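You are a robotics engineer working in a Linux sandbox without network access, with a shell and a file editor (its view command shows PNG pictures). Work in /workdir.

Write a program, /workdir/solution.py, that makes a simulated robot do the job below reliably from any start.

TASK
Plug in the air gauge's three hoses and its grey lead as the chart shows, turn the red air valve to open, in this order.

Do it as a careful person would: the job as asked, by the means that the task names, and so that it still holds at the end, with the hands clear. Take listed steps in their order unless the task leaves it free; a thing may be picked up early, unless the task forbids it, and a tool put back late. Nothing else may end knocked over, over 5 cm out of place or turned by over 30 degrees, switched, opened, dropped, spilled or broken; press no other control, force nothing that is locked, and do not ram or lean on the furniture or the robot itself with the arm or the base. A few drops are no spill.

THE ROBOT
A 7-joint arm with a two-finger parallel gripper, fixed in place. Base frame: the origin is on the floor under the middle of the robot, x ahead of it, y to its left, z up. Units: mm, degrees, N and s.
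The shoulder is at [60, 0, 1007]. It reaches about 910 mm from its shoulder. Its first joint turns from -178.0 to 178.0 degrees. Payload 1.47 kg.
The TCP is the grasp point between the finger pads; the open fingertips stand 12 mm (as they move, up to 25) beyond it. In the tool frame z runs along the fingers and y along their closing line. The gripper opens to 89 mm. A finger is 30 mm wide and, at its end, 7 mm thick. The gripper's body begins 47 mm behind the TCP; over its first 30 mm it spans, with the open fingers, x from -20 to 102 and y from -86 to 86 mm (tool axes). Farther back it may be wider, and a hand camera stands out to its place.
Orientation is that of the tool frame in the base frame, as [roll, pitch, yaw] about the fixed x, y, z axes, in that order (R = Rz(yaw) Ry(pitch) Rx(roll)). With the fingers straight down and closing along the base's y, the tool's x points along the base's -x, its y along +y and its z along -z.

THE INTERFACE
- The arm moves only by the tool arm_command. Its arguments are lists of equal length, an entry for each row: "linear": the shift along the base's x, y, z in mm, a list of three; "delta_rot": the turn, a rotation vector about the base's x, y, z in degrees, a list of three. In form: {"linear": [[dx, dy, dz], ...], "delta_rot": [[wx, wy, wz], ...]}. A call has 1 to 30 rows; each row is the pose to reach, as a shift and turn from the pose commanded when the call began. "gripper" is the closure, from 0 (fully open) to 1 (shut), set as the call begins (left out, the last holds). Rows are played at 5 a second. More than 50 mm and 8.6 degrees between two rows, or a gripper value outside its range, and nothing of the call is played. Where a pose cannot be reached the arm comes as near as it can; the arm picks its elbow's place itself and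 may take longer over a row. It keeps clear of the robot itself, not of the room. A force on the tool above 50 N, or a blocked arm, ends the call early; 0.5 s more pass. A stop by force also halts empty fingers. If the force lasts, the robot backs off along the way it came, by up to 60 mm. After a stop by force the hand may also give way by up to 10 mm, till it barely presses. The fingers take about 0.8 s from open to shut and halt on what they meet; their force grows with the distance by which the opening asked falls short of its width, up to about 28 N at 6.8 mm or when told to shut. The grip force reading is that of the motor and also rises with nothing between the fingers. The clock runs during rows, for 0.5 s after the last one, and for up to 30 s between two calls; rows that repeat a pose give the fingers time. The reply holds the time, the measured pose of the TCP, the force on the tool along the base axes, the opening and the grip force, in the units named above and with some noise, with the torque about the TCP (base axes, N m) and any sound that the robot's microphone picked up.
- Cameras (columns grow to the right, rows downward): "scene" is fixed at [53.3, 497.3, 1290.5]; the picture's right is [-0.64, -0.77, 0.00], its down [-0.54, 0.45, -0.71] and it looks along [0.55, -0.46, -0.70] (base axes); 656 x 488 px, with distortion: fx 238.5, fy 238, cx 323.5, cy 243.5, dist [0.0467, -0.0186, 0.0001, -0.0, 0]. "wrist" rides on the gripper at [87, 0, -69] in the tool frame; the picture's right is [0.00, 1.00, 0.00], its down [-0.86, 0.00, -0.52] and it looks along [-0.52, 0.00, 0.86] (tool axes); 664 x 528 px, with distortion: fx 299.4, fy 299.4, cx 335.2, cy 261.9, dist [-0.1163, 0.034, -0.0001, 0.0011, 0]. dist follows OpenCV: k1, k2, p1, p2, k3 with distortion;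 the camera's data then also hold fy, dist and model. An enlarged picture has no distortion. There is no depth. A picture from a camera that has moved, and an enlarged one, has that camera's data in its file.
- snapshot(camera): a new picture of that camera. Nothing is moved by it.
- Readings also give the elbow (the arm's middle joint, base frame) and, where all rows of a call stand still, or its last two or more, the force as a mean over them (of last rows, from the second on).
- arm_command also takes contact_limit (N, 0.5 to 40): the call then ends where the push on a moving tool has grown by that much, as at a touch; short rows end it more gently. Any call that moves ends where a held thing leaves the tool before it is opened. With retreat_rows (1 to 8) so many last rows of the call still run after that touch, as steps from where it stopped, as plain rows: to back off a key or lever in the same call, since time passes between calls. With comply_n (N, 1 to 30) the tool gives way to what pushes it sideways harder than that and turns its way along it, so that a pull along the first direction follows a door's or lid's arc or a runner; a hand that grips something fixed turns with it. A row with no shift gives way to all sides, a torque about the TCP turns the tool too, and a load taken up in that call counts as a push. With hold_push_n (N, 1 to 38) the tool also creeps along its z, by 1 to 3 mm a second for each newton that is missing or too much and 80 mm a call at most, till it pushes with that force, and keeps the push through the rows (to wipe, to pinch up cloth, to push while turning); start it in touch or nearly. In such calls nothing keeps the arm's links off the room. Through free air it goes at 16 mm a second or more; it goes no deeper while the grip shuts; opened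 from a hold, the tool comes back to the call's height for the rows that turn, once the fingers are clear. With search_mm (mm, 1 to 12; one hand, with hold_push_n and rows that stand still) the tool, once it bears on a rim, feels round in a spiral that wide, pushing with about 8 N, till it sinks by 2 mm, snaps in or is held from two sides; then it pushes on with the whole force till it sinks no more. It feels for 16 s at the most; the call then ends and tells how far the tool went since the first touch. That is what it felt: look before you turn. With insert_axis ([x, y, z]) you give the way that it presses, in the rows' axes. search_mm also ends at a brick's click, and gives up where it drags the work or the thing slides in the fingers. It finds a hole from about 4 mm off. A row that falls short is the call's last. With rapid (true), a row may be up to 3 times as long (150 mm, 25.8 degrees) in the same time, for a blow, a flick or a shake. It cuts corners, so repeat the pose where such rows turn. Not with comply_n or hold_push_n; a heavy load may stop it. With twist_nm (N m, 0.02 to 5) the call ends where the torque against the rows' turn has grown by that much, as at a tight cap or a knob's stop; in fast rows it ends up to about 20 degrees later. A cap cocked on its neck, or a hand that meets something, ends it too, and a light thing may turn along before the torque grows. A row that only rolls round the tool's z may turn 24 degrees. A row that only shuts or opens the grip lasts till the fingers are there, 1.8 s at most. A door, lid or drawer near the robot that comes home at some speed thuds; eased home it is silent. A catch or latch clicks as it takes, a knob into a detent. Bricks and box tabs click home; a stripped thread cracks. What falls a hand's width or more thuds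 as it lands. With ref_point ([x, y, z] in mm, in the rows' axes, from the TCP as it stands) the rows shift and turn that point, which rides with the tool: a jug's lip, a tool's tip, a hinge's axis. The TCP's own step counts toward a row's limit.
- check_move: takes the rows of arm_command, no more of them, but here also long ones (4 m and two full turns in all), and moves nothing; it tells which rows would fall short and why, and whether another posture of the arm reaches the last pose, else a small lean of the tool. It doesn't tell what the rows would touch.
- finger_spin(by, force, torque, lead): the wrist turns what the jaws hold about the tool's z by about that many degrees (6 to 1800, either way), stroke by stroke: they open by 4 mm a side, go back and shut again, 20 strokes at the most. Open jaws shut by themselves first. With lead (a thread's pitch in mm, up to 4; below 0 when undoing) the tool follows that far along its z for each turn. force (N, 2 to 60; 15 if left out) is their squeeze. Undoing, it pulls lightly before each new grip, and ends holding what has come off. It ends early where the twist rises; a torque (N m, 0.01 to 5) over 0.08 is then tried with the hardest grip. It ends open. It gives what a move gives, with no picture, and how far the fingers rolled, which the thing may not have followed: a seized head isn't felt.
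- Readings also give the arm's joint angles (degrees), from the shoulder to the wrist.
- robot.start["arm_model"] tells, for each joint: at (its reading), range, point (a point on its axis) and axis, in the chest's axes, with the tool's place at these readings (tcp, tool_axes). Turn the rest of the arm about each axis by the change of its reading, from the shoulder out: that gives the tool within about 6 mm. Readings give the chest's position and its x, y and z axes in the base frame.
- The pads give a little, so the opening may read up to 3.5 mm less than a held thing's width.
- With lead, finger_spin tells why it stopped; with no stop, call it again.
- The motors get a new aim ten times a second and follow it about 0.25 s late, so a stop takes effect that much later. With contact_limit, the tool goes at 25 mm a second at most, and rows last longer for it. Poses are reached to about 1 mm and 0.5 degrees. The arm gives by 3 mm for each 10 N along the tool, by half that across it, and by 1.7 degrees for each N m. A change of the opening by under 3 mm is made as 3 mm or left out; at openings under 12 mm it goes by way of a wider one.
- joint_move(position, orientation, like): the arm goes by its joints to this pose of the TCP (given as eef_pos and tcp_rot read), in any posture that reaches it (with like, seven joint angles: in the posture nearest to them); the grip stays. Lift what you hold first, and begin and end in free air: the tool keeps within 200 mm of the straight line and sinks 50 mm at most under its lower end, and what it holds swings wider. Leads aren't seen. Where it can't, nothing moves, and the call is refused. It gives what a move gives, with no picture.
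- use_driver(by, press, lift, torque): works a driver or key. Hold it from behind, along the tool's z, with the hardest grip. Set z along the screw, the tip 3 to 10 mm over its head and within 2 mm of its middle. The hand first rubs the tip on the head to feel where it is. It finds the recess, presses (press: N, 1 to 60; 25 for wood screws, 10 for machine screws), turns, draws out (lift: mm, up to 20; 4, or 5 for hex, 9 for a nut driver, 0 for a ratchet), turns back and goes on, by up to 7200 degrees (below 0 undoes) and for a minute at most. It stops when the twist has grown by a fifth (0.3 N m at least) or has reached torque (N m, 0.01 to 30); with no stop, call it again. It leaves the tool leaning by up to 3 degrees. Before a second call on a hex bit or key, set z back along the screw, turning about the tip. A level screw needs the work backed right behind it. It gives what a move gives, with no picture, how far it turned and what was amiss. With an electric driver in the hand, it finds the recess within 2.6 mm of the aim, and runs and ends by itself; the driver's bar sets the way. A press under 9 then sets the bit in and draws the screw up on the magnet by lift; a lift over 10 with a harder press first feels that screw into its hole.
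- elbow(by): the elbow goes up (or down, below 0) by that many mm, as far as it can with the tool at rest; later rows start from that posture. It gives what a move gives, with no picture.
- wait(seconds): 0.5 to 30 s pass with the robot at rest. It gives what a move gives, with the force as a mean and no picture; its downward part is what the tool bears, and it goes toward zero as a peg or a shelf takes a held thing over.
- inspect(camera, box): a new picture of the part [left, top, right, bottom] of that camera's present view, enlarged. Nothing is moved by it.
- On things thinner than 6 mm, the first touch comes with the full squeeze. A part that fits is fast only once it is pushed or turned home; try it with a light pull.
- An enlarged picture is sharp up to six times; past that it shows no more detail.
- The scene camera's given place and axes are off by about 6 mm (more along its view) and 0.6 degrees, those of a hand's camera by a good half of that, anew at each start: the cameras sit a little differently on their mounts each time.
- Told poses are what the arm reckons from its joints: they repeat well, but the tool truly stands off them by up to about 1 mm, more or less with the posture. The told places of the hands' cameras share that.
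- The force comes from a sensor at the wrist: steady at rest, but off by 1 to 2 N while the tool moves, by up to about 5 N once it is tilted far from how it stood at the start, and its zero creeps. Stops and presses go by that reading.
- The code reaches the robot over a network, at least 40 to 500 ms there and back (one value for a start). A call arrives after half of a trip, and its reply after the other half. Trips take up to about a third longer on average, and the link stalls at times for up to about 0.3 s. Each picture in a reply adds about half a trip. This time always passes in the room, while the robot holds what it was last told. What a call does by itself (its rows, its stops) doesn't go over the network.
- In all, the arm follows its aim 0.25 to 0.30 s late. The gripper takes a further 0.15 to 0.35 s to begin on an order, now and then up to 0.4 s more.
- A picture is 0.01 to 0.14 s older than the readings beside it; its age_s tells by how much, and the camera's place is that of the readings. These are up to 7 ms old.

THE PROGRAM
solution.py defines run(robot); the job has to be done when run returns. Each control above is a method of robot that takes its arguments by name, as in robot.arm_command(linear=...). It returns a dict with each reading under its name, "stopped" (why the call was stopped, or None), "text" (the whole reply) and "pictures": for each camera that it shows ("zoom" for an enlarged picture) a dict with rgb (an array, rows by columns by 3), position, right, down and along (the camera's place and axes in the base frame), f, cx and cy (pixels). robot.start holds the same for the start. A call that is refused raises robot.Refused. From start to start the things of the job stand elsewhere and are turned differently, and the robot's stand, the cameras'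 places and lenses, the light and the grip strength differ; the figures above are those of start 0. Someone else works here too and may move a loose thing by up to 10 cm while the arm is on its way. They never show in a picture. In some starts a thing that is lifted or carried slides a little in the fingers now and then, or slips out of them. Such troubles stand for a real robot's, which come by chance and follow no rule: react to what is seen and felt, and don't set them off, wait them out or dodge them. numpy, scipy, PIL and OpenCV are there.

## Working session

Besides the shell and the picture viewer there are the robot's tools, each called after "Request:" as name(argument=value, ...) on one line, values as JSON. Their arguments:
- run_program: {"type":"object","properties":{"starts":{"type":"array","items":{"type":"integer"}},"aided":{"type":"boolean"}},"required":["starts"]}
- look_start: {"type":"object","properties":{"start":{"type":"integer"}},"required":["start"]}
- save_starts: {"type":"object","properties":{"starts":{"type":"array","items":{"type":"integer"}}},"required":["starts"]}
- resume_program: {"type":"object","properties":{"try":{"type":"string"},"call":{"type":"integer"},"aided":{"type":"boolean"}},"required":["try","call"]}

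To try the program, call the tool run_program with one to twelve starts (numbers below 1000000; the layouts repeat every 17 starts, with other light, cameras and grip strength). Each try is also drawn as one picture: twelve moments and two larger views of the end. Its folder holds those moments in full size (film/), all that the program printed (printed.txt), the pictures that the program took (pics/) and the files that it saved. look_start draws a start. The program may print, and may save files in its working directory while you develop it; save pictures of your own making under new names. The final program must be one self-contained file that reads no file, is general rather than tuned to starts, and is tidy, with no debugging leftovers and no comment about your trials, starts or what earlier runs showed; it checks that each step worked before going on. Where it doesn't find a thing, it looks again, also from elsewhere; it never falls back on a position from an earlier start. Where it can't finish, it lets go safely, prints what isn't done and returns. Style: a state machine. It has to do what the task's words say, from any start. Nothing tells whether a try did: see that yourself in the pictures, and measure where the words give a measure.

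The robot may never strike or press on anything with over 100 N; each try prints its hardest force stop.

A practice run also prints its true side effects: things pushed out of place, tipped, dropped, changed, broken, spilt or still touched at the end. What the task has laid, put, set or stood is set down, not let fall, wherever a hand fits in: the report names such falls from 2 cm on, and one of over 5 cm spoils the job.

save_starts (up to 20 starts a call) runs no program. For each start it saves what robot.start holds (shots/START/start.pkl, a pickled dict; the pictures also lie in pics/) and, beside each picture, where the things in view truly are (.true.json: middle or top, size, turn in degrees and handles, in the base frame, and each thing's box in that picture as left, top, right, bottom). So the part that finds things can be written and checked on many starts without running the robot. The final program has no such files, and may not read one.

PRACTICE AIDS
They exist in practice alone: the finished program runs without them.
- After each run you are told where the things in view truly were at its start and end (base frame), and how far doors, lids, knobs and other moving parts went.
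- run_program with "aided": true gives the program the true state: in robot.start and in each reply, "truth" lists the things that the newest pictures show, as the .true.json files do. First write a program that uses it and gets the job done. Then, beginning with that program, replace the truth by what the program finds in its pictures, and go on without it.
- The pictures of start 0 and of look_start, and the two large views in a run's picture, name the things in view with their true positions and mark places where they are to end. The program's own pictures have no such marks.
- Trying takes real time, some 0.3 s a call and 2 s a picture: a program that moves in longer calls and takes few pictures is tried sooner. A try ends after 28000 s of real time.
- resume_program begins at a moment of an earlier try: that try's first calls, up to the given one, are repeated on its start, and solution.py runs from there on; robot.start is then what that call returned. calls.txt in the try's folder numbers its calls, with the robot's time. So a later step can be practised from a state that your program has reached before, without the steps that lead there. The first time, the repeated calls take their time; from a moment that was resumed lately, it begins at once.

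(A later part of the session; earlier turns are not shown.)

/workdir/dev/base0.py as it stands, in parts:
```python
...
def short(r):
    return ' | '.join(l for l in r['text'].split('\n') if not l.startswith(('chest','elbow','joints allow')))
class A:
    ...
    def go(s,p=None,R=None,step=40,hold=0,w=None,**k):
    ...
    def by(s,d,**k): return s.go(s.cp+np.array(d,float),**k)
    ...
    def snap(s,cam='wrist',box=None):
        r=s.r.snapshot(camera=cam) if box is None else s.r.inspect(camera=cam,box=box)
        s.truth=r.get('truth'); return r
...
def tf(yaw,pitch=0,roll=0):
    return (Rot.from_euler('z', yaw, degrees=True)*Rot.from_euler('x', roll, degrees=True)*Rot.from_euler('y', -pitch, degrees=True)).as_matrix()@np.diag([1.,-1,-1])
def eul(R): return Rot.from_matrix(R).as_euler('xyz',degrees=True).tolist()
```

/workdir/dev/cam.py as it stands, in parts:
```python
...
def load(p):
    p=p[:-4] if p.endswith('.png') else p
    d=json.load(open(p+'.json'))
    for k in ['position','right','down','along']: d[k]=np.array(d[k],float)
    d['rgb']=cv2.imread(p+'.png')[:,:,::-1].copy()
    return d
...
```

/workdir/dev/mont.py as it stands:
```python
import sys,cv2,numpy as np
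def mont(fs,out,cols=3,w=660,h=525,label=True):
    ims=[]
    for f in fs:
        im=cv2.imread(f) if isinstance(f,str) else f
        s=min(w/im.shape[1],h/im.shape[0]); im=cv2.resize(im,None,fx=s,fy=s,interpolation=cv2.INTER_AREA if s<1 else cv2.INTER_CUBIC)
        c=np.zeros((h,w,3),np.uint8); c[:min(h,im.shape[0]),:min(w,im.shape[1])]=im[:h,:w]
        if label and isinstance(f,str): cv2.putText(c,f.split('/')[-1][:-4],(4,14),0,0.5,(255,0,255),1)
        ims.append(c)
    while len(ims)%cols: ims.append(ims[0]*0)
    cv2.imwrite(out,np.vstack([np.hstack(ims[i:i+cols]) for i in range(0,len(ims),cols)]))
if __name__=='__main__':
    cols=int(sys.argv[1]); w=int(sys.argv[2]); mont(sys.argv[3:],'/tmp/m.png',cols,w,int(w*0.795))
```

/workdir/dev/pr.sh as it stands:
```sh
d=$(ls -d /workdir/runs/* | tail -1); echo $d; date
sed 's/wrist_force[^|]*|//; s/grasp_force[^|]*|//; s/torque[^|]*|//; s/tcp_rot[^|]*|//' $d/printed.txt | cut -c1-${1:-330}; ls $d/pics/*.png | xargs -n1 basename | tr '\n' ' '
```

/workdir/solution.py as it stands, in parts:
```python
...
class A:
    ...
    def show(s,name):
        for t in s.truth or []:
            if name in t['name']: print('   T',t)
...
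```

View /tmp/m.png

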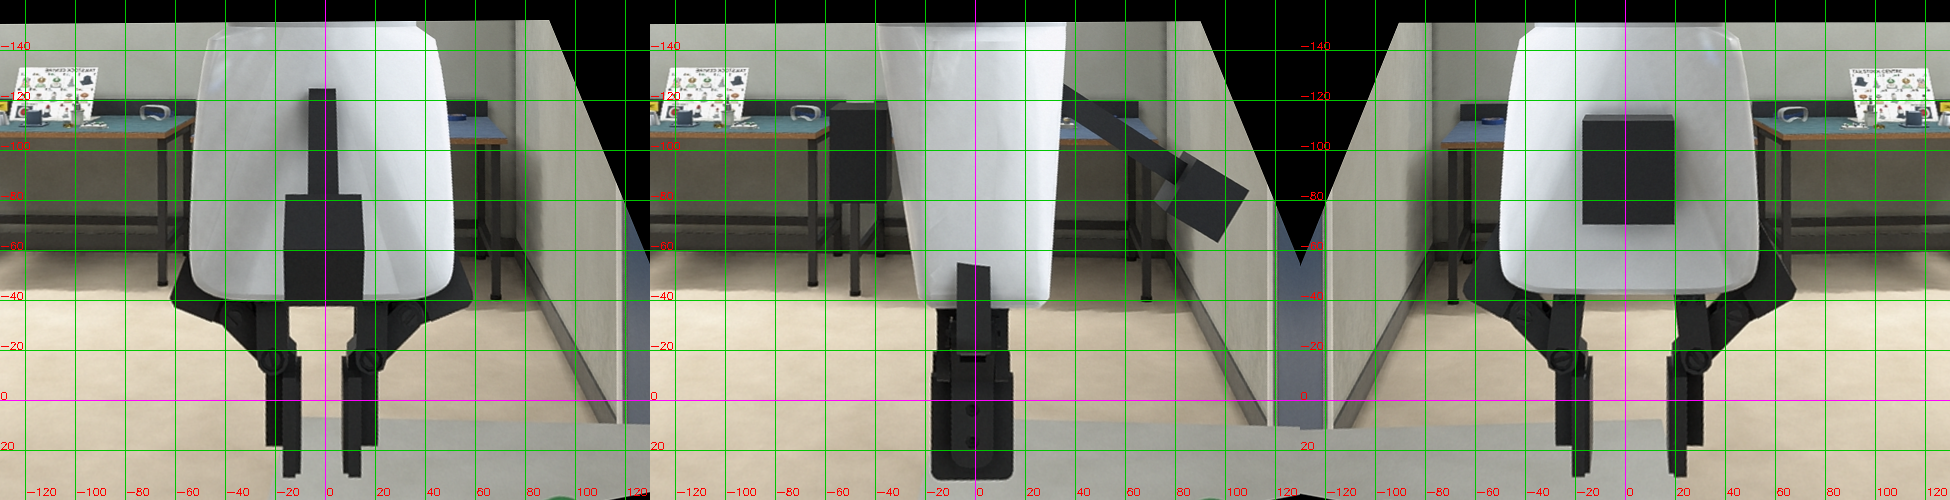

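```bash
cd /workdir
cat dev/base0.py > solution.py; cat >> solution.py <<'EOF'
def jm(a,p,R,like):
    a.last=a.r.joint_move(position=list(p),orientation=eul(R),like=like); a.cp=a.p; a.cR=a.R; print('jm',short(a.last))
def pl(a):
    print('   ',' '.join(f"{t['name'][0]}{t['centre']}{t['yaw']}/{t['tilt']}" for t in a.truth if 'plug' in t['name']))
def run(robot):
    a=A(robot)
    jm(a,[277,480,950],tf(180,0),[66,0,0,100,0,90,-114])
    a.go([277,500,850],tf(180,0,-28),w=0); a.snap(); pl(a)
    a.go([280,551,800]); 
    a.by([0,0,-35],contact_limit=3,step=5); a.snap(); pl(a)
    a.by([0,0,-1.2],hold=2)
    a.by([0,-30,0],step=6,hold=2); a.snap(); pl(a)
    a.by([0,-30,0],step=6,hold=2); a.snap(); pl(a)
    a.by([0,0,60]); a.snap(); pl(a)
    a.go([400,480,880],tf(0,0,28)); a.snap()
    a.go([437,521,800]); 
    a.by([0,0,-35],contact_limit=3,step=5); a.snap(); pl(a)
    a.by([0,0,-1.2],hold=2)
    a.by([0,-50,0],step=6,hold=2); a.snap(); pl(a)
    a.by([0,0,60]); a.snap(); pl(a)
    a.go([400,400,980],tf(90,25),w=89); a.snap(); pl(a); a.snap('scene')
    print(' '*1500)
EOF
```

```text
(no output)
```

Request:
run_program(starts=[13], aided=true)

```text
start 13: the program ran to its end; ended at 31 s after 26 calls; force stops 0; side effects: none; picture: runs/009_start13/film.png
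truly, at the start (base frame, mm): blue hose middle [86.0, 450.0, 743.0]; blue hose plug middle [-148.0, 469.0, 747.0], turned 85.0 degrees; blue hose plug middle [319.0, 431.0, 747.0], turned 85.0 degrees; red hose middle [207.0, 527.0, 743.0]; red hose plug middle [-27.0, 528.0, 747.0], turned 90.0 degrees; red hose plug middle [440.0, 529.0, 747.0], turned 91.0 degrees; yellow hose middle [503.0, 497.0, 744.0]; yellow hose plug middle [277.0, 553.0, 748.0], turned 72.0 degrees; yellow hose plug middle [733.0, 451.0, 747.0], turned 79.0 degrees; grey lead middle [389.0, 402.0, 743.0]; grey lead plug middle [162.0, 346.0, 747.0], turned 104.0 degrees; grey lead plug middle [617.0, 458.0, 747.0], turned 104.0 degrees; red air valve middle [24.0, 662.0, 825.0], turned to 0.0 degrees (shut 0.0, open 90.0)
truly, at the end (base frame, mm): blue hose middle [86.0, 450.0, 743.0]; blue hose plug middle [-148.0, 469.0, 747.0], turned 85.0 degrees; blue hose plug middle [319.0, 431.0, 747.0], turned 85.0 degrees; red hose middle [207.0, 528.0, 743.0]; red hose plug middle [-27.0, 528.0, 747.0], turned 90.0 degrees; red hose plug middle [441.0, 528.0, 747.0], turned 91.0 degrees; yellow hose middle [503.0, 497.0, 745.0]; yellow hose plug middle [277.0, 553.0, 748.0], turned 72.0 degrees; yellow hose plug middle [733.0, 451.0, 747.0], turned 79.0 degrees; grey lead middle [389.0, 402.0, 743.0]; grey lead plug middle [162.0, 346.0, 747.0], turned 104.0 degrees; grey lead plug middle [617.0, 458.0, 747.0], turned 104.0 degrees; red air valve middle [24.0, 662.0, 825.0], turned to 0.0 degrees (shut 0.0, open 90.0)
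truly, parts that move: red air valve turns from 0 (shut) to 90 (open) degrees: 0 at the start, 0 to 0 on the way, 0 at the end
 {} -> t: 27.1 | eef_pos: [437.1, 471.7, 836.1] | tcp_rot: [-152.1, 0.1, -0.4] | wrist_force: [0.0, -0.1, -0.2] | torque: [0.01, 0.0, -0.01] | width: 0.0 | grasp_force: 21.3 | joint angles: [41.5, 25.0, 7.6, 114.0, 38.1, 24.8, 15.6]
    b[-148.0, 469.0, 747.0]85.0/90 b[319.0, 431.0, 747.0]85.0/90 r[-27.0, 528.0, 747.0]90.0/90 r[441.0, 528.0, 747.0]91.0/90 y[277.0, 553.0, 748.0]72.0/88 y[733.0, 451.0, 747.0]79.0/90 g[162.0, 346.0, 747.0]104.0/90 g[617.0, 458.0, 747.0]104.0/90
go [400. 400. 980.] {'gripper': 0.0} -> t: 30.3 | eef_pos: [398.9, 399.9, 979.5] | tcp_rot: [180.0, -25.1, 89.9] | wrist_force: [-0.5, 0.2, -0.1] | torque: [-0.02, -0.06, -0.03] | width: 88.7 | grasp_force: 0.0 | joint angles: [30.2, -1.3, 13.8, 122.8, 26.6, 43.6, -62.8]
    b[-148.0, 469.0, 747.0]85.0/90 b[319.0, 431.0, 747.0]85.0/90 r[-27.0, 528.0, 747.0]90.0/90 r[441.0, 528.0, 747.0]91.0/90 y[277.0, 553.0, 748.0]72.0/88 y[733.0, 451.0, 747.0]79.0/90 g[162.0, 346.0, 747.0]104.0/90 g[617.0, 458.0, 747.0]104.0/90
```

```bash
cd /workdir; sh dev/pr.sh 260 | sed 's/joint angles.*//'; cd $(ls -d /workdir/runs/* | tail -1)/pics; python3 ../../../dev/mont.py 4 400 $(ls *.png | tail -n +3)
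```

```text
/workdir/runs/009_start13
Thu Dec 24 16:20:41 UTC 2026
jm t: 1.5 | eef_pos: [277.0, 480.0, 949.4] |    width: 88.7 |  
go [277. 500. 850.] {'gripper': 1.0} -> t: 3.5 | eef_pos: [277.6, 499.6, 850.9] |    width: 0.0 |  
    b[-148.0, 469.0, 747.0]85.0/90 b[319.0, 431.0, 747.0]85.0/90 r[-27.0, 528.0, 747.0]90.0/90 r[440.0, 529.0, 747.0]91.0/90 y[277.0, 553.0, 748.0]72.0/88 y[733.0, 451.0, 747.0]79.0/90 g[162.0, 346.0, 747.0]104.0/90 g[617.0, 458.0, 747.0]104.0/90
go [280. 551. 800.] {} -> t: 4.8 | eef_pos: [280.3, 545.6, 799.6] |    width: 0.0 |  
go [280. 551. 765.] {'contact_limit': 3} -> t: 5.8 | eef_pos: [279.8, 545.5, 799.5] |    width: 0.0 |  
    b[-148.0, 469.0, 747.0]85.0/90 b[319.0, 431.0, 747.0]85.0/90 r[-27.0, 528.0, 747.0]90.0/90 r[440.0, 529.0, 747.0]91.0/90 y[277.0, 553.0, 748.0]72.0/88 y[733.0, 451.0, 747.0]79.0/90 g[162.0, 346.0, 747.0]104.0/90 g[617.0, 458.0, 747.0]104.0/90
go [279.8 545.5 798.3] {} -> t: 7.2 | eef_pos: [280.3, 545.5, 797.9] |   mean force: [0.02, -0.34, 0.2] |  width: 0.0 |  
go [279.8 515.5 798.3] {} -> t: 9.2 | eef_pos: [280.3, 515.7, 798.2] |   mean force: [0.0, -0.2, 0.03] |  width: 0.0 |  
    b[-148.0, 469.0, 747.0]85.0/90 b[319.0, 431.0, 747.0]85.0/90 r[-27.0, 528.0, 747.0]90.0/90 r[440.0, 529.0, 747.0]91.0/90 y[277.0, 553.0, 748.0]72.0/88 y[733.0, 451.0, 747.0]79.0/90 g[162.0, 346.0, 747.0]104.0/90 g[617.0, 458.0, 747.0]104.0/90
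go [279.8 485.5 798.3] {} -> t: 11.5 | eef_pos: [281.1, 486.1, 797.9] |   mean force: [-0.16, 0.04, 0.17] |  width: 0.0 |  
    b[-148.0, 469.0, 747.0]85.0/90 b[319.0, 431.0, 747.0]85.0/90 r[-27.0, 528.0, 747.0]90.0/90 r[440.0, 529.0, 747.0]91.0/90 y[277.0, 553.0, 748.0]72.0/88 y[733.0, 451.0, 747.0]79.0/90 g[162.0, 346.0, 747.0]104.0/90 g[617.0, 458.0, 747.0]104.0/90
go [279.8 485.5 858.3] {} -> t: 12.7 | eef_pos: [280.0, 485.3, 857.8] |    width: 0.0 |  
    b[-148.0, 469.0, 747.0]85.0/90 b[319.0, 431.0, 747.0]85.0/90 r[-27.0, 528.0, 747.0]90.0/90 r[440.0, 529.0, 747.0]91.0/90 y[277.0, 553.0, 748.0]72.0/88 y[733.0, 451.0, 747.0]79.0/90 g[162.0, 346.0, 747.0]104.0/90 g[617.0, 458.0, 747.0]104.0/90
go [400. 480. 880.] {} -> t: 18.1 | eef_pos: [400.8, 480.3, 879.8] |    width: 0.0 |  
go [437. 521. 800.] {} -> t: 19.7 | eef_pos: [437.2, 521.5, 799.6] |    width: 0.0 |  
go [437. 521. 765.] {'contact_limit': 3} -> t: 21.6 | eef_pos: [438.1, 521.4, 778.1] |    width: 0.0 |  
    b[-148.0, 469.0, 747.0]85.0/90 b[319.0, 431.0, 747.0]85.0/90 r[-27.0, 528.0, 747.0]90.0/90 r[441.0, 529.0, 747.0]91.0/90 y[277.0, 553.0, 748.0]72.0/88 y[733.0, 451.0, 747.0]79.0/90 g[162.0, 346.0, 747.0]104.0/90 g[617.0, 458.0, 747.0]104.0/90
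go [438.1 521.4 776.9] {} -> t: 23.0 | eef_pos: [437.8, 521.6, 778.0] |   mean force: [-0.31, -0.42, 2.04] |  width: 0.0 |  
go [438.1 471.4 776.9] {} -> t: 25.9 | eef_pos: [437.5, 472.0, 776.8] |   mean force: [0.0, 0.04, 0.19] |  width: 0.0 |  
    b[-148.0, 469.0, 747.0]85.0/90 b[319.0, 431.0, 747.0]85.0/90 r[-27.0, 528.0, 747.0]90.0/90 r[441.0, 528.0, 747.0]91.0/90 y[277.0, 553.0, 748.0]72.0/88 y[733.0, 451.0, 747.0]79.0/90 g[162.0, 346.0, 747.0]104.0/90 g[617.0, 458.0, 747.0]104.0/90
go [438.1 471.4 836.9] {} -> t: 27.1 | eef_pos: [437.1, 471.7, 836.1] |    width: 0.0 |  
    b[-148.0, 469.0, 747.0]85.0/90 b[319.0, 431.0, 747.0]85.0/90 r[-27.0, 528.0, 747.0]90.0/90 r[441.0, 528.0, 747.0]91.0/90 y[277.0, 553.0, 748.0]72.0/88 y[733.0, 451.0, 747.0]79.0/90 g[162.0, 346.0, 747.0]104.0/90 g[617.0, 458.0, 747.0]104.0/90
go [400. 400. 980.] {'gripper': 0.0} -> t: 30.3 | eef_pos: [398.9, 399.9, 979.5] |    width: 88.7 |  
    b[-148.0, 469.0, 747.0]85.0/90 b[319.0, 431.0, 747.0]85.0/90 r[-27.0, 528.0, 747.0]90.0/90 r[441.0, 528.0, 747.0]91.0/90 y[277.0, 553.0, 748.0]72.0/88 y[733.0, 451.0, 747.0]79.0/90 g[162.0, 346.0, 747.0]104.0/90 g[617.0, 458.0, 747.0]104.0/90
                                                                                                                                                                                                                                                                    
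000_scene.png 000_wrist.png 003_wrist.png 007_wrist.png 010_wrist.png 013_wrist.png 015_wrist.png 018_wrist.png 021_wrist.png 025_wrist.png 027_wrist.png 029_wrist.png 030_scene.png 
```

View /tmp/m.png

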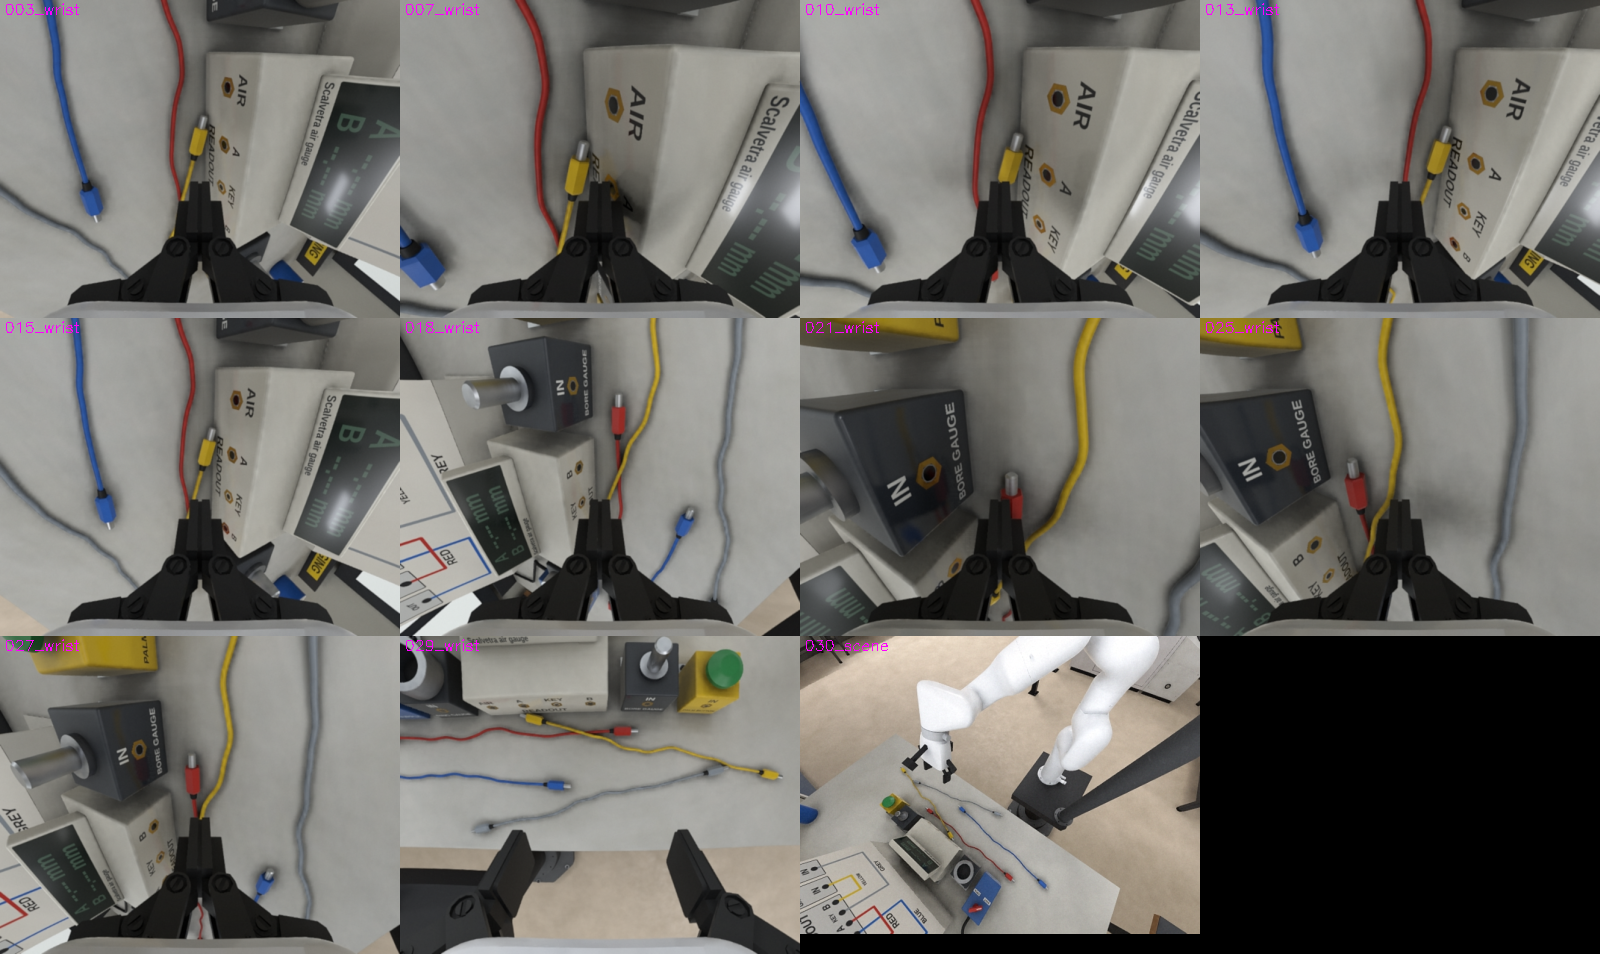

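```bash
cd /workdir; cat dev/base0.py > solution.py; cat >> solution.py <<'EOF'
def jm(a,p,R,like):
    a.last=a.r.joint_move(position=list(p),orientation=eul(R),like=like); a.cp=a.p; a.cR=a.R; print('jm',short(a.last))
def pl(a):
    print('   ',' '.join(f"{t['name'][0]}{t['centre']}{t['yaw']}/{t['tilt']}" for t in a.truth if 'plug' in t['name'] and t['name'][0] in 'ry'))
def run(robot):
    a=A(robot)
    jm(a,[277,480,950],tf(180,0),[66,0,0,100,0,90,-114])
    R=tf(180,0,-28)
    a.go([277,500,850],R,w=18)
    # pad edge of wall-side finger on top of the plug
    e=R@np.array([0,9*np.sign(R[1,1]),25])
    a.go(np.array([284,553,770])-e,hold=1) 
    a.by([0,0,-25],contact_limit=3,step=5); a.snap(); pl(a); print(a.p+e)
    a.by([0,0,-2.5],hold=2)
    for i in range(4):
        a.by([0,-10,0],step=5,hold=2); a.snap(); pl(a)
    a.by([0,0,60])
    a.go([400,480,880],tf(0,0,28),w=0)
    a.go([437,524,800]); 
    a.by([0,0,-35],contact_limit=3,step=5); pl(a)
    a.by([0,0,-3],hold=2)
    for i in range(4):
        a.by([0,-8,0],step=4,hold=2); a.snap(); pl(a)
    a.by([0,0,60])
    a.go([400,400,980],tf(90,25),w=89); a.snap(); pl(a)
    print(' '*1500)
EOF
```

```text
(no output)
```

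Request:
run_program(starts=[13], aided=true)

```text
start 13: the program ran to its end; ended at 38 s after 30 calls; force stops 0; side effects: none; picture: runs/010_start13/film.png
truly, at the start (base frame, mm): blue hose middle [86.0, 450.0, 743.0]; blue hose plug middle [-148.0, 469.0, 747.0], turned 85.0 degrees; blue hose plug middle [319.0, 431.0, 747.0], turned 85.0 degrees; red hose middle [207.0, 527.0, 743.0]; red hose plug middle [-27.0, 528.0, 747.0], turned 90.0 degrees; red hose plug middle [440.0, 529.0, 747.0], turned 91.0 degrees; yellow hose middle [503.0, 497.0, 744.0]; yellow hose plug middle [277.0, 553.0, 748.0], turned 72.0 degrees; yellow hose plug middle [733.0, 451.0, 747.0], turned 79.0 degrees; grey lead middle [389.0, 402.0, 743.0]; grey lead plug middle [162.0, 346.0, 747.0], turned 104.0 degrees; grey lead plug middle [617.0, 458.0, 747.0], turned 104.0 degrees; red air valve middle [24.0, 662.0, 825.0], turned to 0.0 degrees (shut 0.0, open 90.0)
truly, at the end (base frame, mm): blue hose middle [86.0, 450.0, 743.0]; blue hose plug middle [-148.0, 469.0, 747.0], turned 85.0 degrees; blue hose plug middle [319.0, 431.0, 747.0], turned 85.0 degrees; red hose middle [206.0, 505.0, 747.0]; red hose plug middle [-28.0, 520.0, 747.0], turned 84.0 degrees; red hose plug middle [438.0, 517.0, 747.0], turned 101.0 degrees; yellow hose middle [506.0, 488.0, 745.0]; yellow hose plug middle [275.0, 526.0, 748.0], turned 75.0 degrees; yellow hose plug middle [736.0, 450.0, 747.0], turned 77.0 degrees; grey lead middle [389.0, 402.0, 743.0]; grey lead plug middle [162.0, 346.0, 747.0], turned 104.0 degrees; grey lead plug middle [617.0, 458.0, 747.0], turned 104.0 degrees; red air valve middle [24.0, 662.0, 825.0], turned to 0.0 degrees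 (shut 0.0, open 90.0)
truly, parts that move: red air valve turns from 0 (shut) to 90 (open) degrees: 0 at the start, 0 to 0 on the way, 0 at the end
 773.7] | tcp_rot: [-152.3, 0.2, -0.1] | wrist_force: [-0.2, -0.2, 0.3] | mean force: [-0.03, -0.12, 0.07] | torque: [0.0, -0.03, -0.02] | width: 0.0 | grasp_force: 21.5 | joint angles: [46.4, 35.0, 4.9, 108.8, 46.0, 20.6, 8.7]
    r[-28.0, 520.0, 747.0]84.0/90 r[438.0, 517.0, 747.0]101.0/90 y[275.0, 526.0, 748.0]75.0/88 y[736.0, 450.0, 747.0]77.0/90
go [436.3 491.7 835. ] {} -> t: 34.4 | eef_pos: [435.9, 491.6, 832.5] | tcp_rot: [-152.4, 0.2, -0.1] | wrist_force: [0.0, -0.2, 0.0] | torque: [0.01, 0.0, 0.0] | width: 0.0 | grasp_force: 21.3 | joint angles: [48.7, 27.5, 1.3, 110.1, 40.6, 26.6, 15.6]
go [400. 400. 980.] {'gripper': 0.0} -> t: 37.5 | eef_pos: [400.1, 400.4, 979.1] | tcp_rot: [179.6, -25.0, 89.8] | wrist_force: [-0.2, 0.0, -0.2] | torque: [0.0, -0.03, -0.02] | width: 88.7 | grasp_force: 0.0 | joint angles: [37.5, -1.3, 6.7, 122.9, 26.0, 42.9, -62.2]
    r[-28.0, 520.0, 747.0]84.0/90 r[438.0, 517.0, 747.0]101.0/90 y[275.0, 526.0, 748.0]75.0/87 y[736.0, 450.0, 747.0]77.0/90
```

```bash
cd /workdir; sh dev/pr.sh 260 | sed 's/| *width.*//'; cd $(ls -d /workdir/runs/* | tail -1)/pics; python3 ../../../dev/mont.py 5 330 $(ls *.png | tail -n +3)
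```

```text
/workdir/runs/010_start13
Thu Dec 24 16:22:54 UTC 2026
jm t: 1.5 | eef_pos: [277.0, 480.0, 949.4] 
go [277. 500. 850.] {'gripper': 0.797752808988764} -> t: 3.5 | eef_pos: [276.9, 500.1, 850.5] 
go [284.  533.3 787.8] {} -> t: 4.8 | eef_pos: [283.8, 533.3, 788.1] 
go [284.  533.3 762.8] {'contact_limit': 3} -> t: 6.5 | eef_pos: [284.5, 533.1, 771.6] 
    r[-27.0, 528.0, 747.0]90.0/90 r[440.0, 529.0, 747.0]91.0/90 y[276.0, 553.0, 747.0]72.0/90 y[733.0, 451.0, 747.0]79.0/90
[284.5        552.78331741 753.75155424]
go [284.5 533.1 769.1] {} -> t: 7.9 | eef_pos: [284.6, 533.4, 771.3] |   mean force: [-0.29, -0.64, 2.92] 
go [284.5 523.1 769.1] {} -> t: 9.4 | eef_pos: [283.9, 524.9, 771.3] |   mean force: [-0.34, 1.32, 3.04] 
    r[-27.0, 528.0, 747.0]90.0/90 r[440.0, 529.0, 747.0]94.0/90 y[276.0, 547.0, 747.0]72.0/90 y[733.0, 451.0, 747.0]79.0/90
go [284.5 513.1 769.1] {} -> t: 11.0 | eef_pos: [283.6, 514.4, 771.5] |   mean force: [-0.35, 1.9, 3.42] 
    r[-27.0, 528.0, 747.0]90.0/90 r[438.0, 530.0, 747.0]99.0/90 y[275.0, 537.0, 747.0]73.0/90 y[734.0, 451.0, 747.0]79.0/90
go [284.5 503.1 769.1] {} -> t: 12.6 | eef_pos: [283.9, 504.8, 772.3] |   mean force: [-0.88, 1.4, 4.58] 
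    r[-27.0, 528.0, 747.0]90.0/90 r[438.0, 530.0, 747.0]102.0/90 y[275.0, 529.0, 749.0]75.0/92 y[735.0, 450.0, 747.0]78.0/90
go [284.5 493.1 769.1] {} -> t: 14.2 | eef_pos: [283.9, 493.7, 770.5] |   mean force: [-0.25, 0.69, 3.97] 
    r[-26.0, 528.0, 747.0]87.0/90 r[436.0, 530.0, 747.0]105.0/90 y[275.0, 525.0, 749.0]77.0/91 y[736.0, 450.0, 747.0]78.0/90
go [284.5 493.1 829.1] {} -> t: 15.5 | eef_pos: [284.2, 493.0, 828.4] 
go [400. 480. 880.] {'gripper': 1.0} -> t: 20.9 | eef_pos: [400.4, 480.2, 879.8] 
go [437. 524. 800.] {} -> t: 22.9 | eef_pos: [436.5, 524.4, 801.1] 
go [437. 524. 765.] {'contact_limit': 3} -> t: 24.8 | eef_pos: [436.3, 523.7, 778.0] 
    r[-26.0, 528.0, 747.0]87.0/90 r[436.0, 530.0, 747.0]105.0/90 y[275.0, 525.0, 749.0]77.0/91 y[736.0, 450.0, 747.0]78.0/90
go [436.3 523.7 775. ] {} -> t: 26.1 | eef_pos: [436.4, 524.2, 778.0] |   mean force: [-1.39, -2.05, 4.63] 
go [436.3 515.7 775. ] {} -> t: 27.5 | eef_pos: [436.7, 518.1, 777.9] |   mean force: [-0.15, 1.51, 3.78] 
    r[-27.0, 529.0, 747.0]85.0/90 r[436.0, 528.0, 747.0]105.0/90 y[275.0, 526.0, 748.0]76.0/88 y[736.0, 450.0, 747.0]77.0/90
go [436.3 507.7 775. ] {} -> t: 29.2 | eef_pos: [439.0, 508.7, 778.7] |   mean force: [0.89, -0.47, 5.31] 
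    r[-27.0, 529.0, 747.0]85.0/90 r[438.0, 523.0, 748.0]105.0/90 y[275.0, 526.0, 748.0]76.0/88 y[736.0, 450.0, 747.0]77.0/90
go [436.3 499.7 775. ] {} -> t: 30.8 | eef_pos: [436.7, 500.3, 776.2] |   mean force: [0.22, -0.19, 2.78] 
    r[-28.0, 520.0, 747.0]84.0/90 r[438.0, 519.0, 749.0]112.0/93 y[275.0, 526.0, 748.0]75.0/88 y[736.0, 450.0, 747.0]77.0/90
go [436.3 491.7 775. ] {} -> t: 33.2 | eef_pos: [436.6, 492.8, 773.7] |   mean force: [-0.03, -0.12, 0.07] 
    r[-28.0, 520.0, 747.0]84.0/90 r[438.0, 517.0, 747.0]101.0/90 y[275.0, 526.0, 748.0]75.0/88 y[736.0, 450.0, 747.0]77.0/90
go [436.3 491.7 835. ] {} -> t: 34.4 | eef_pos: [435.9, 491.6, 832.5] 
go [400. 400. 980.] {'gripper': 0.0} -> t: 37.5 | eef_pos: [400.1, 400.4, 979.1] 
    r[-28.0, 520.0, 747.0]84.0/90 r[438.0, 517.0, 747.0]101.0/90 y[275.0, 526.0, 748.0]75.0/87 y[736.0, 450.0, 747.0]77.0/90
                                                                                                                                                                                                                                                                    
000_scene.png 000_wrist.png 006_wrist.png 009_wrist.png 011_wrist.png 014_wrist.png 016_wrist.png 025_wrist.png 027_wrist.png 029_wrist.png 032_wrist.png 035_wrist.png 
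```

View /tmp/m.png

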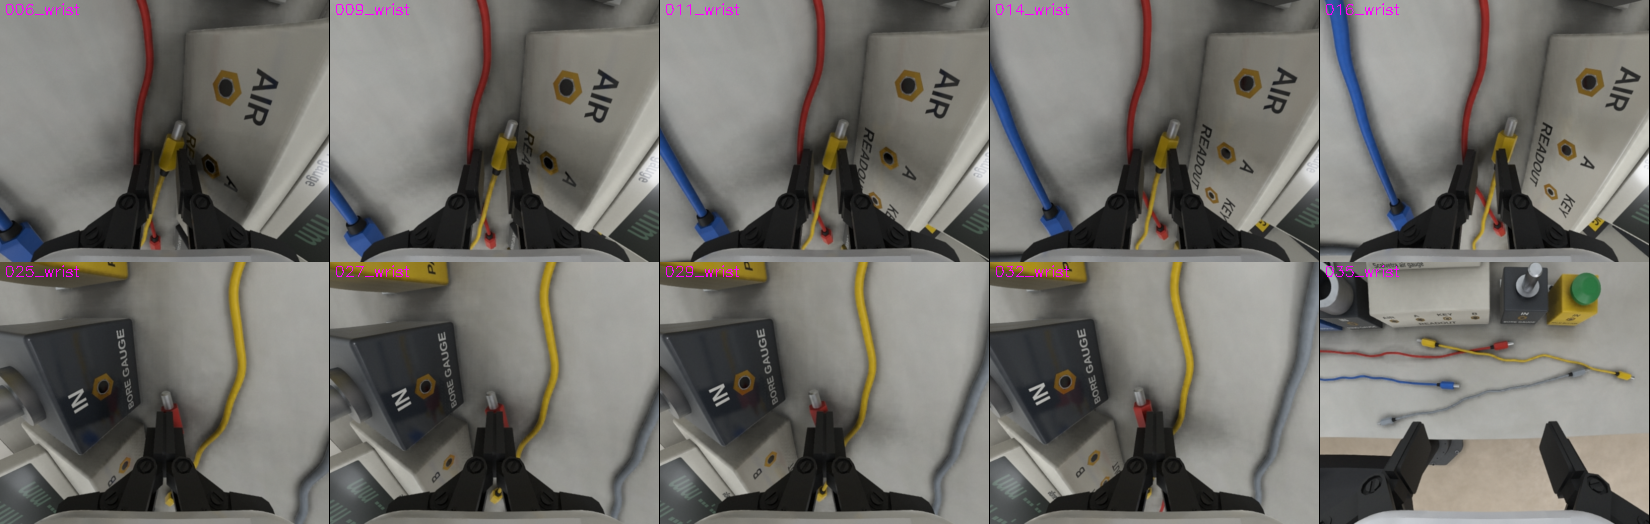

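```bash
cd /workdir
cat > dev/p1_geom.py <<'EOF'
"""Connect the air gauge as its chart shows, then open the air valve.

Lengths are in mm and angles in degrees.  The bench frame has its origin on the
bench top under the supply's socket, x to the right along the row of devices,
y from their fronts backwards and z up.
"""
import itertools
import math

import cv2
import numpy as np
from scipy import ndimage
from scipy.optimize import least_squares, minimize
from scipy.spatial.transform import Rotation

UP = np.array([0.0, 0.0, 1.0])


# ---------------------------------------------------------------- geometry

def vec(*values):
    return np.array(values, float)


def turn(axis, degrees):
    return Rotation.from_euler(axis, degrees, degrees=True).as_matrix()


def from_rotvec(degrees):
    return Rotation.from_rotvec(degrees, degrees=True).as_matrix()


def to_rotvec(matrix):
    return Rotation.from_matrix(matrix).as_rotvec(degrees=True)


def heading(degrees):
    return vec(math.cos(math.radians(degrees)), math.sin(math.radians(degrees)), 0)


def bearing(v):
    return math.degrees(math.atan2(v[1], v[0]))


def wrap(degrees):
    return (degrees + 180.0) % 360.0 - 180.0


def attitude(yaw, pitch=0.0, roll=0.0):
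    """Tool axes with the camera's side towards yaw.  Pitch points the fingers that
    way; roll, about the level line along yaw, points them to its left."""
    return turn('z', yaw) @ turn('x', roll) @ turn('y', -pitch) @ np.diag([1.0, -1.0, -1.0])


def grid(*axes):
    return np.stack(np.meshgrid(*axes, indexing='ij'), -1).reshape(-1, len(axes)).astype(float)


class Frame:
    """An upright frame placed in the robot's base frame."""

    def __init__(self, origin=(0, 0, 0), yaw=0.0):
        self.origin, self.yaw, self.axes = np.array(origin, float), yaw, turn('z', yaw)

    def to_base(self, p):
        return np.asarray(p, float) @ self.axes.T + self.origin

    def from_base(self, p):
        return (np.asarray(p, float) - self.origin) @ self.axes


class View:
    """A picture with its camera, placed in a frame and corrected for its mount."""

    def __init__(self, picture, frame=None, mount=None):
        frame = frame or Frame()
        mount = np.zeros(6) if mount is None else mount
        self.picture, self.rgb = picture, picture['rgb']
        axes = np.array([picture['right'], picture['down'], picture['along']], float).T
        self.place = frame.from_base(np.asarray(picture['position']) + axes @ mount[:3])
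        self.axes = frame.axes.T @ axes @ from_rotvec(mount[3:])
        self.focal = vec(picture['f'], picture.get('fy', picture['f']))
        self.centre = vec(picture['cx'], picture['cy'])
        self.dist = np.array(picture.get('dist', np.zeros(5)), float)

    def project(self, points):
        """Pixels of points; far outside the picture for those that it cannot show."""
        c = (np.asarray(points, float) - self.place) @ self.axes
        depth = np.maximum(c[..., 2], 1e-3)
        x, y = c[..., 0] / depth, c[..., 1] / depth
        hidden = x * x + y * y > 3.5
        x, y = np.where(hidden, 0, x), np.where(hidden, 0, y)
        k1, k2, p1, p2, k3 = self.dist
        r2 = x * x + y * y
        radial = 1 + r2 * (k1 + r2 * (k2 + r2 * k3))
        pixels = np.stack([x * radial + 2 * p1 * x * y + p2 * (r2 + 2 * x * x),
                           y * radial + p1 * (r2 + 2 * y * y) + 2 * p2 * x * y], -1)
        return np.where(hidden[..., None], -1e4, pixels * self.focal + self.centre)

    def rays(self, pixels):
        matrix = np.array([[self.focal[0], 0, self.centre[0]],
                           [0, self.focal[1], self.centre[1]], [0, 0, 1]])
        flat = cv2.undistortPointsIter(np.array(pixels, float).reshape(-1, 1, 2), matrix, self.dist,
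                                       None, None, (3, 30, 1e-8)).reshape(-1, 2)
        return np.c_[flat, np.ones(len(flat))] @ self.axes.T

    def on_plane(self, pixels, axis, level):
        rays = self.rays(pixels)
        return self.place + rays * ((level - self.place[axis]) / rays[:, axis])[:, None]

    def shows(self, points, border=0):
        u, v = np.moveaxis(self.project(points), -1, 0)
        rows, columns = self.rgb.shape[:2]
        return (u >= border) & (v >= border) & (u <= columns - 1 - border) & (v <= rows - 1 - border)

    def sample(self, image, points):
        """The image's values at a rows x columns array of points; 0 outside."""
        pixels = self.project(points).astype(np.float32)
        return cv2.remap(image, pixels[..., 0], pixels[..., 1], cv2.INTER_LINEAR)

    def outline(self, points):
        """Mask of the convex body with these corners."""
        mask = np.zeros(self.rgb.shape[:2], np.uint8)
        pixels = self.project(points)
        pixels = pixels[pixels[:, 0] > -9e3]
        if len(pixels) > 2:
            cv2.fillConvexPoly(mask, cv2.convexHull(np.round(pixels * 8).astype(np.int32)), 1, shift=3)
        return mask > 0


def sheet(origin, across, down, columns, rows):
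    """A rows x columns array of points on a plane."""
    return (np.asarray(origin, float) + np.arange(columns)[None, :, None] * np.asarray(across, float)
            + np.arange(rows)[:, None, None] * np.asarray(down, float))


def ramp(x, low, high):
    return np.clip((x - low) / (high - low), 0, 1).astype(np.float32)


def blur(image, sigma):
    return cv2.GaussianBlur(np.asarray(image, np.float32), (0, 0), sigma)

EOF
cat > /tmp/t.py <<'EOF'
import sys,glob,json; sys.path.insert(0,'dev')
from cam import load
exec(open('dev/p1_geom.py').read())
F=Frame([515,25,740],-90)
V={k:View(load(f'runs/006_start1/pics/{k}_wrist'),F,vec(2.1,1,-5,0,0,0)*0) for k in ['010','012','017','019','022','056']}
ims=[]
for k,z in [('019',72),('022',72),('022',130),('019',95)]:
    v=V[k]; im=v.sample(v.rgb,sheet([-60,200,z],[1/2.6,0,0],[0,-1/2.6,0],1760,560)).copy()
    for x in range(-50,620,50): cv2.line(im,(int((x+60)*2.6),0),(int((x+60)*2.6),560),(0,200,0),1); cv2.putText(im,str(x),(int((x+60)*2.6),555),0,.4,(255,0,0))
    for y in range(0,200,50): cv2.line(im,(0,int((200-y)*2.6)),(1760,int((200-y)*2.6)),(0,200,0),1)
    ims.append(im)
cv2.imwrite('/tmp/m.png',np.vstack(ims[:2])[:,:,::-1])
def tri(obs):
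    A=np.zeros((3,3));b=np.zeros(3)
    for k,uv in obs:
        r=V[k].rays([np.array(uv)*664/490])[0]; r/=np.linalg.norm(r);M=np.eye(3)-np.outer(r,r);A+=M;b+=M@V[k].place
    return np.linalg.solve(A,b).round(1)
print('pin top',tri([('010',(172,73)),('012',(405,81)),('022',(270,67))]))
print('button',tri([('010',(296,101)),('022',(349,87))]))
print('ring',tri([('017',(361,81)),('019',(224,77)),('056',(376,210))]))
print('display low left',tri([('012',(94,73)),('019',(293,57))]))
print('display low right',tri([('010',(101,75)),('012',(285,73)),('022',(199,57))]))
print('valve',tri([('017',(238,24)),('019',(143,35)),('056',(245,140))]))
EOF
python3 /tmp/t.py
```

```text
pin top [449.1  41.4 123.8]
button [549.3  37.7  90.9]
ring [100.9  44.9  94.2]
display low left [180.   69.1  94.6]
display low right [363.   72.6  85.9]
valve [ -2.3 100.3  90.6]
```

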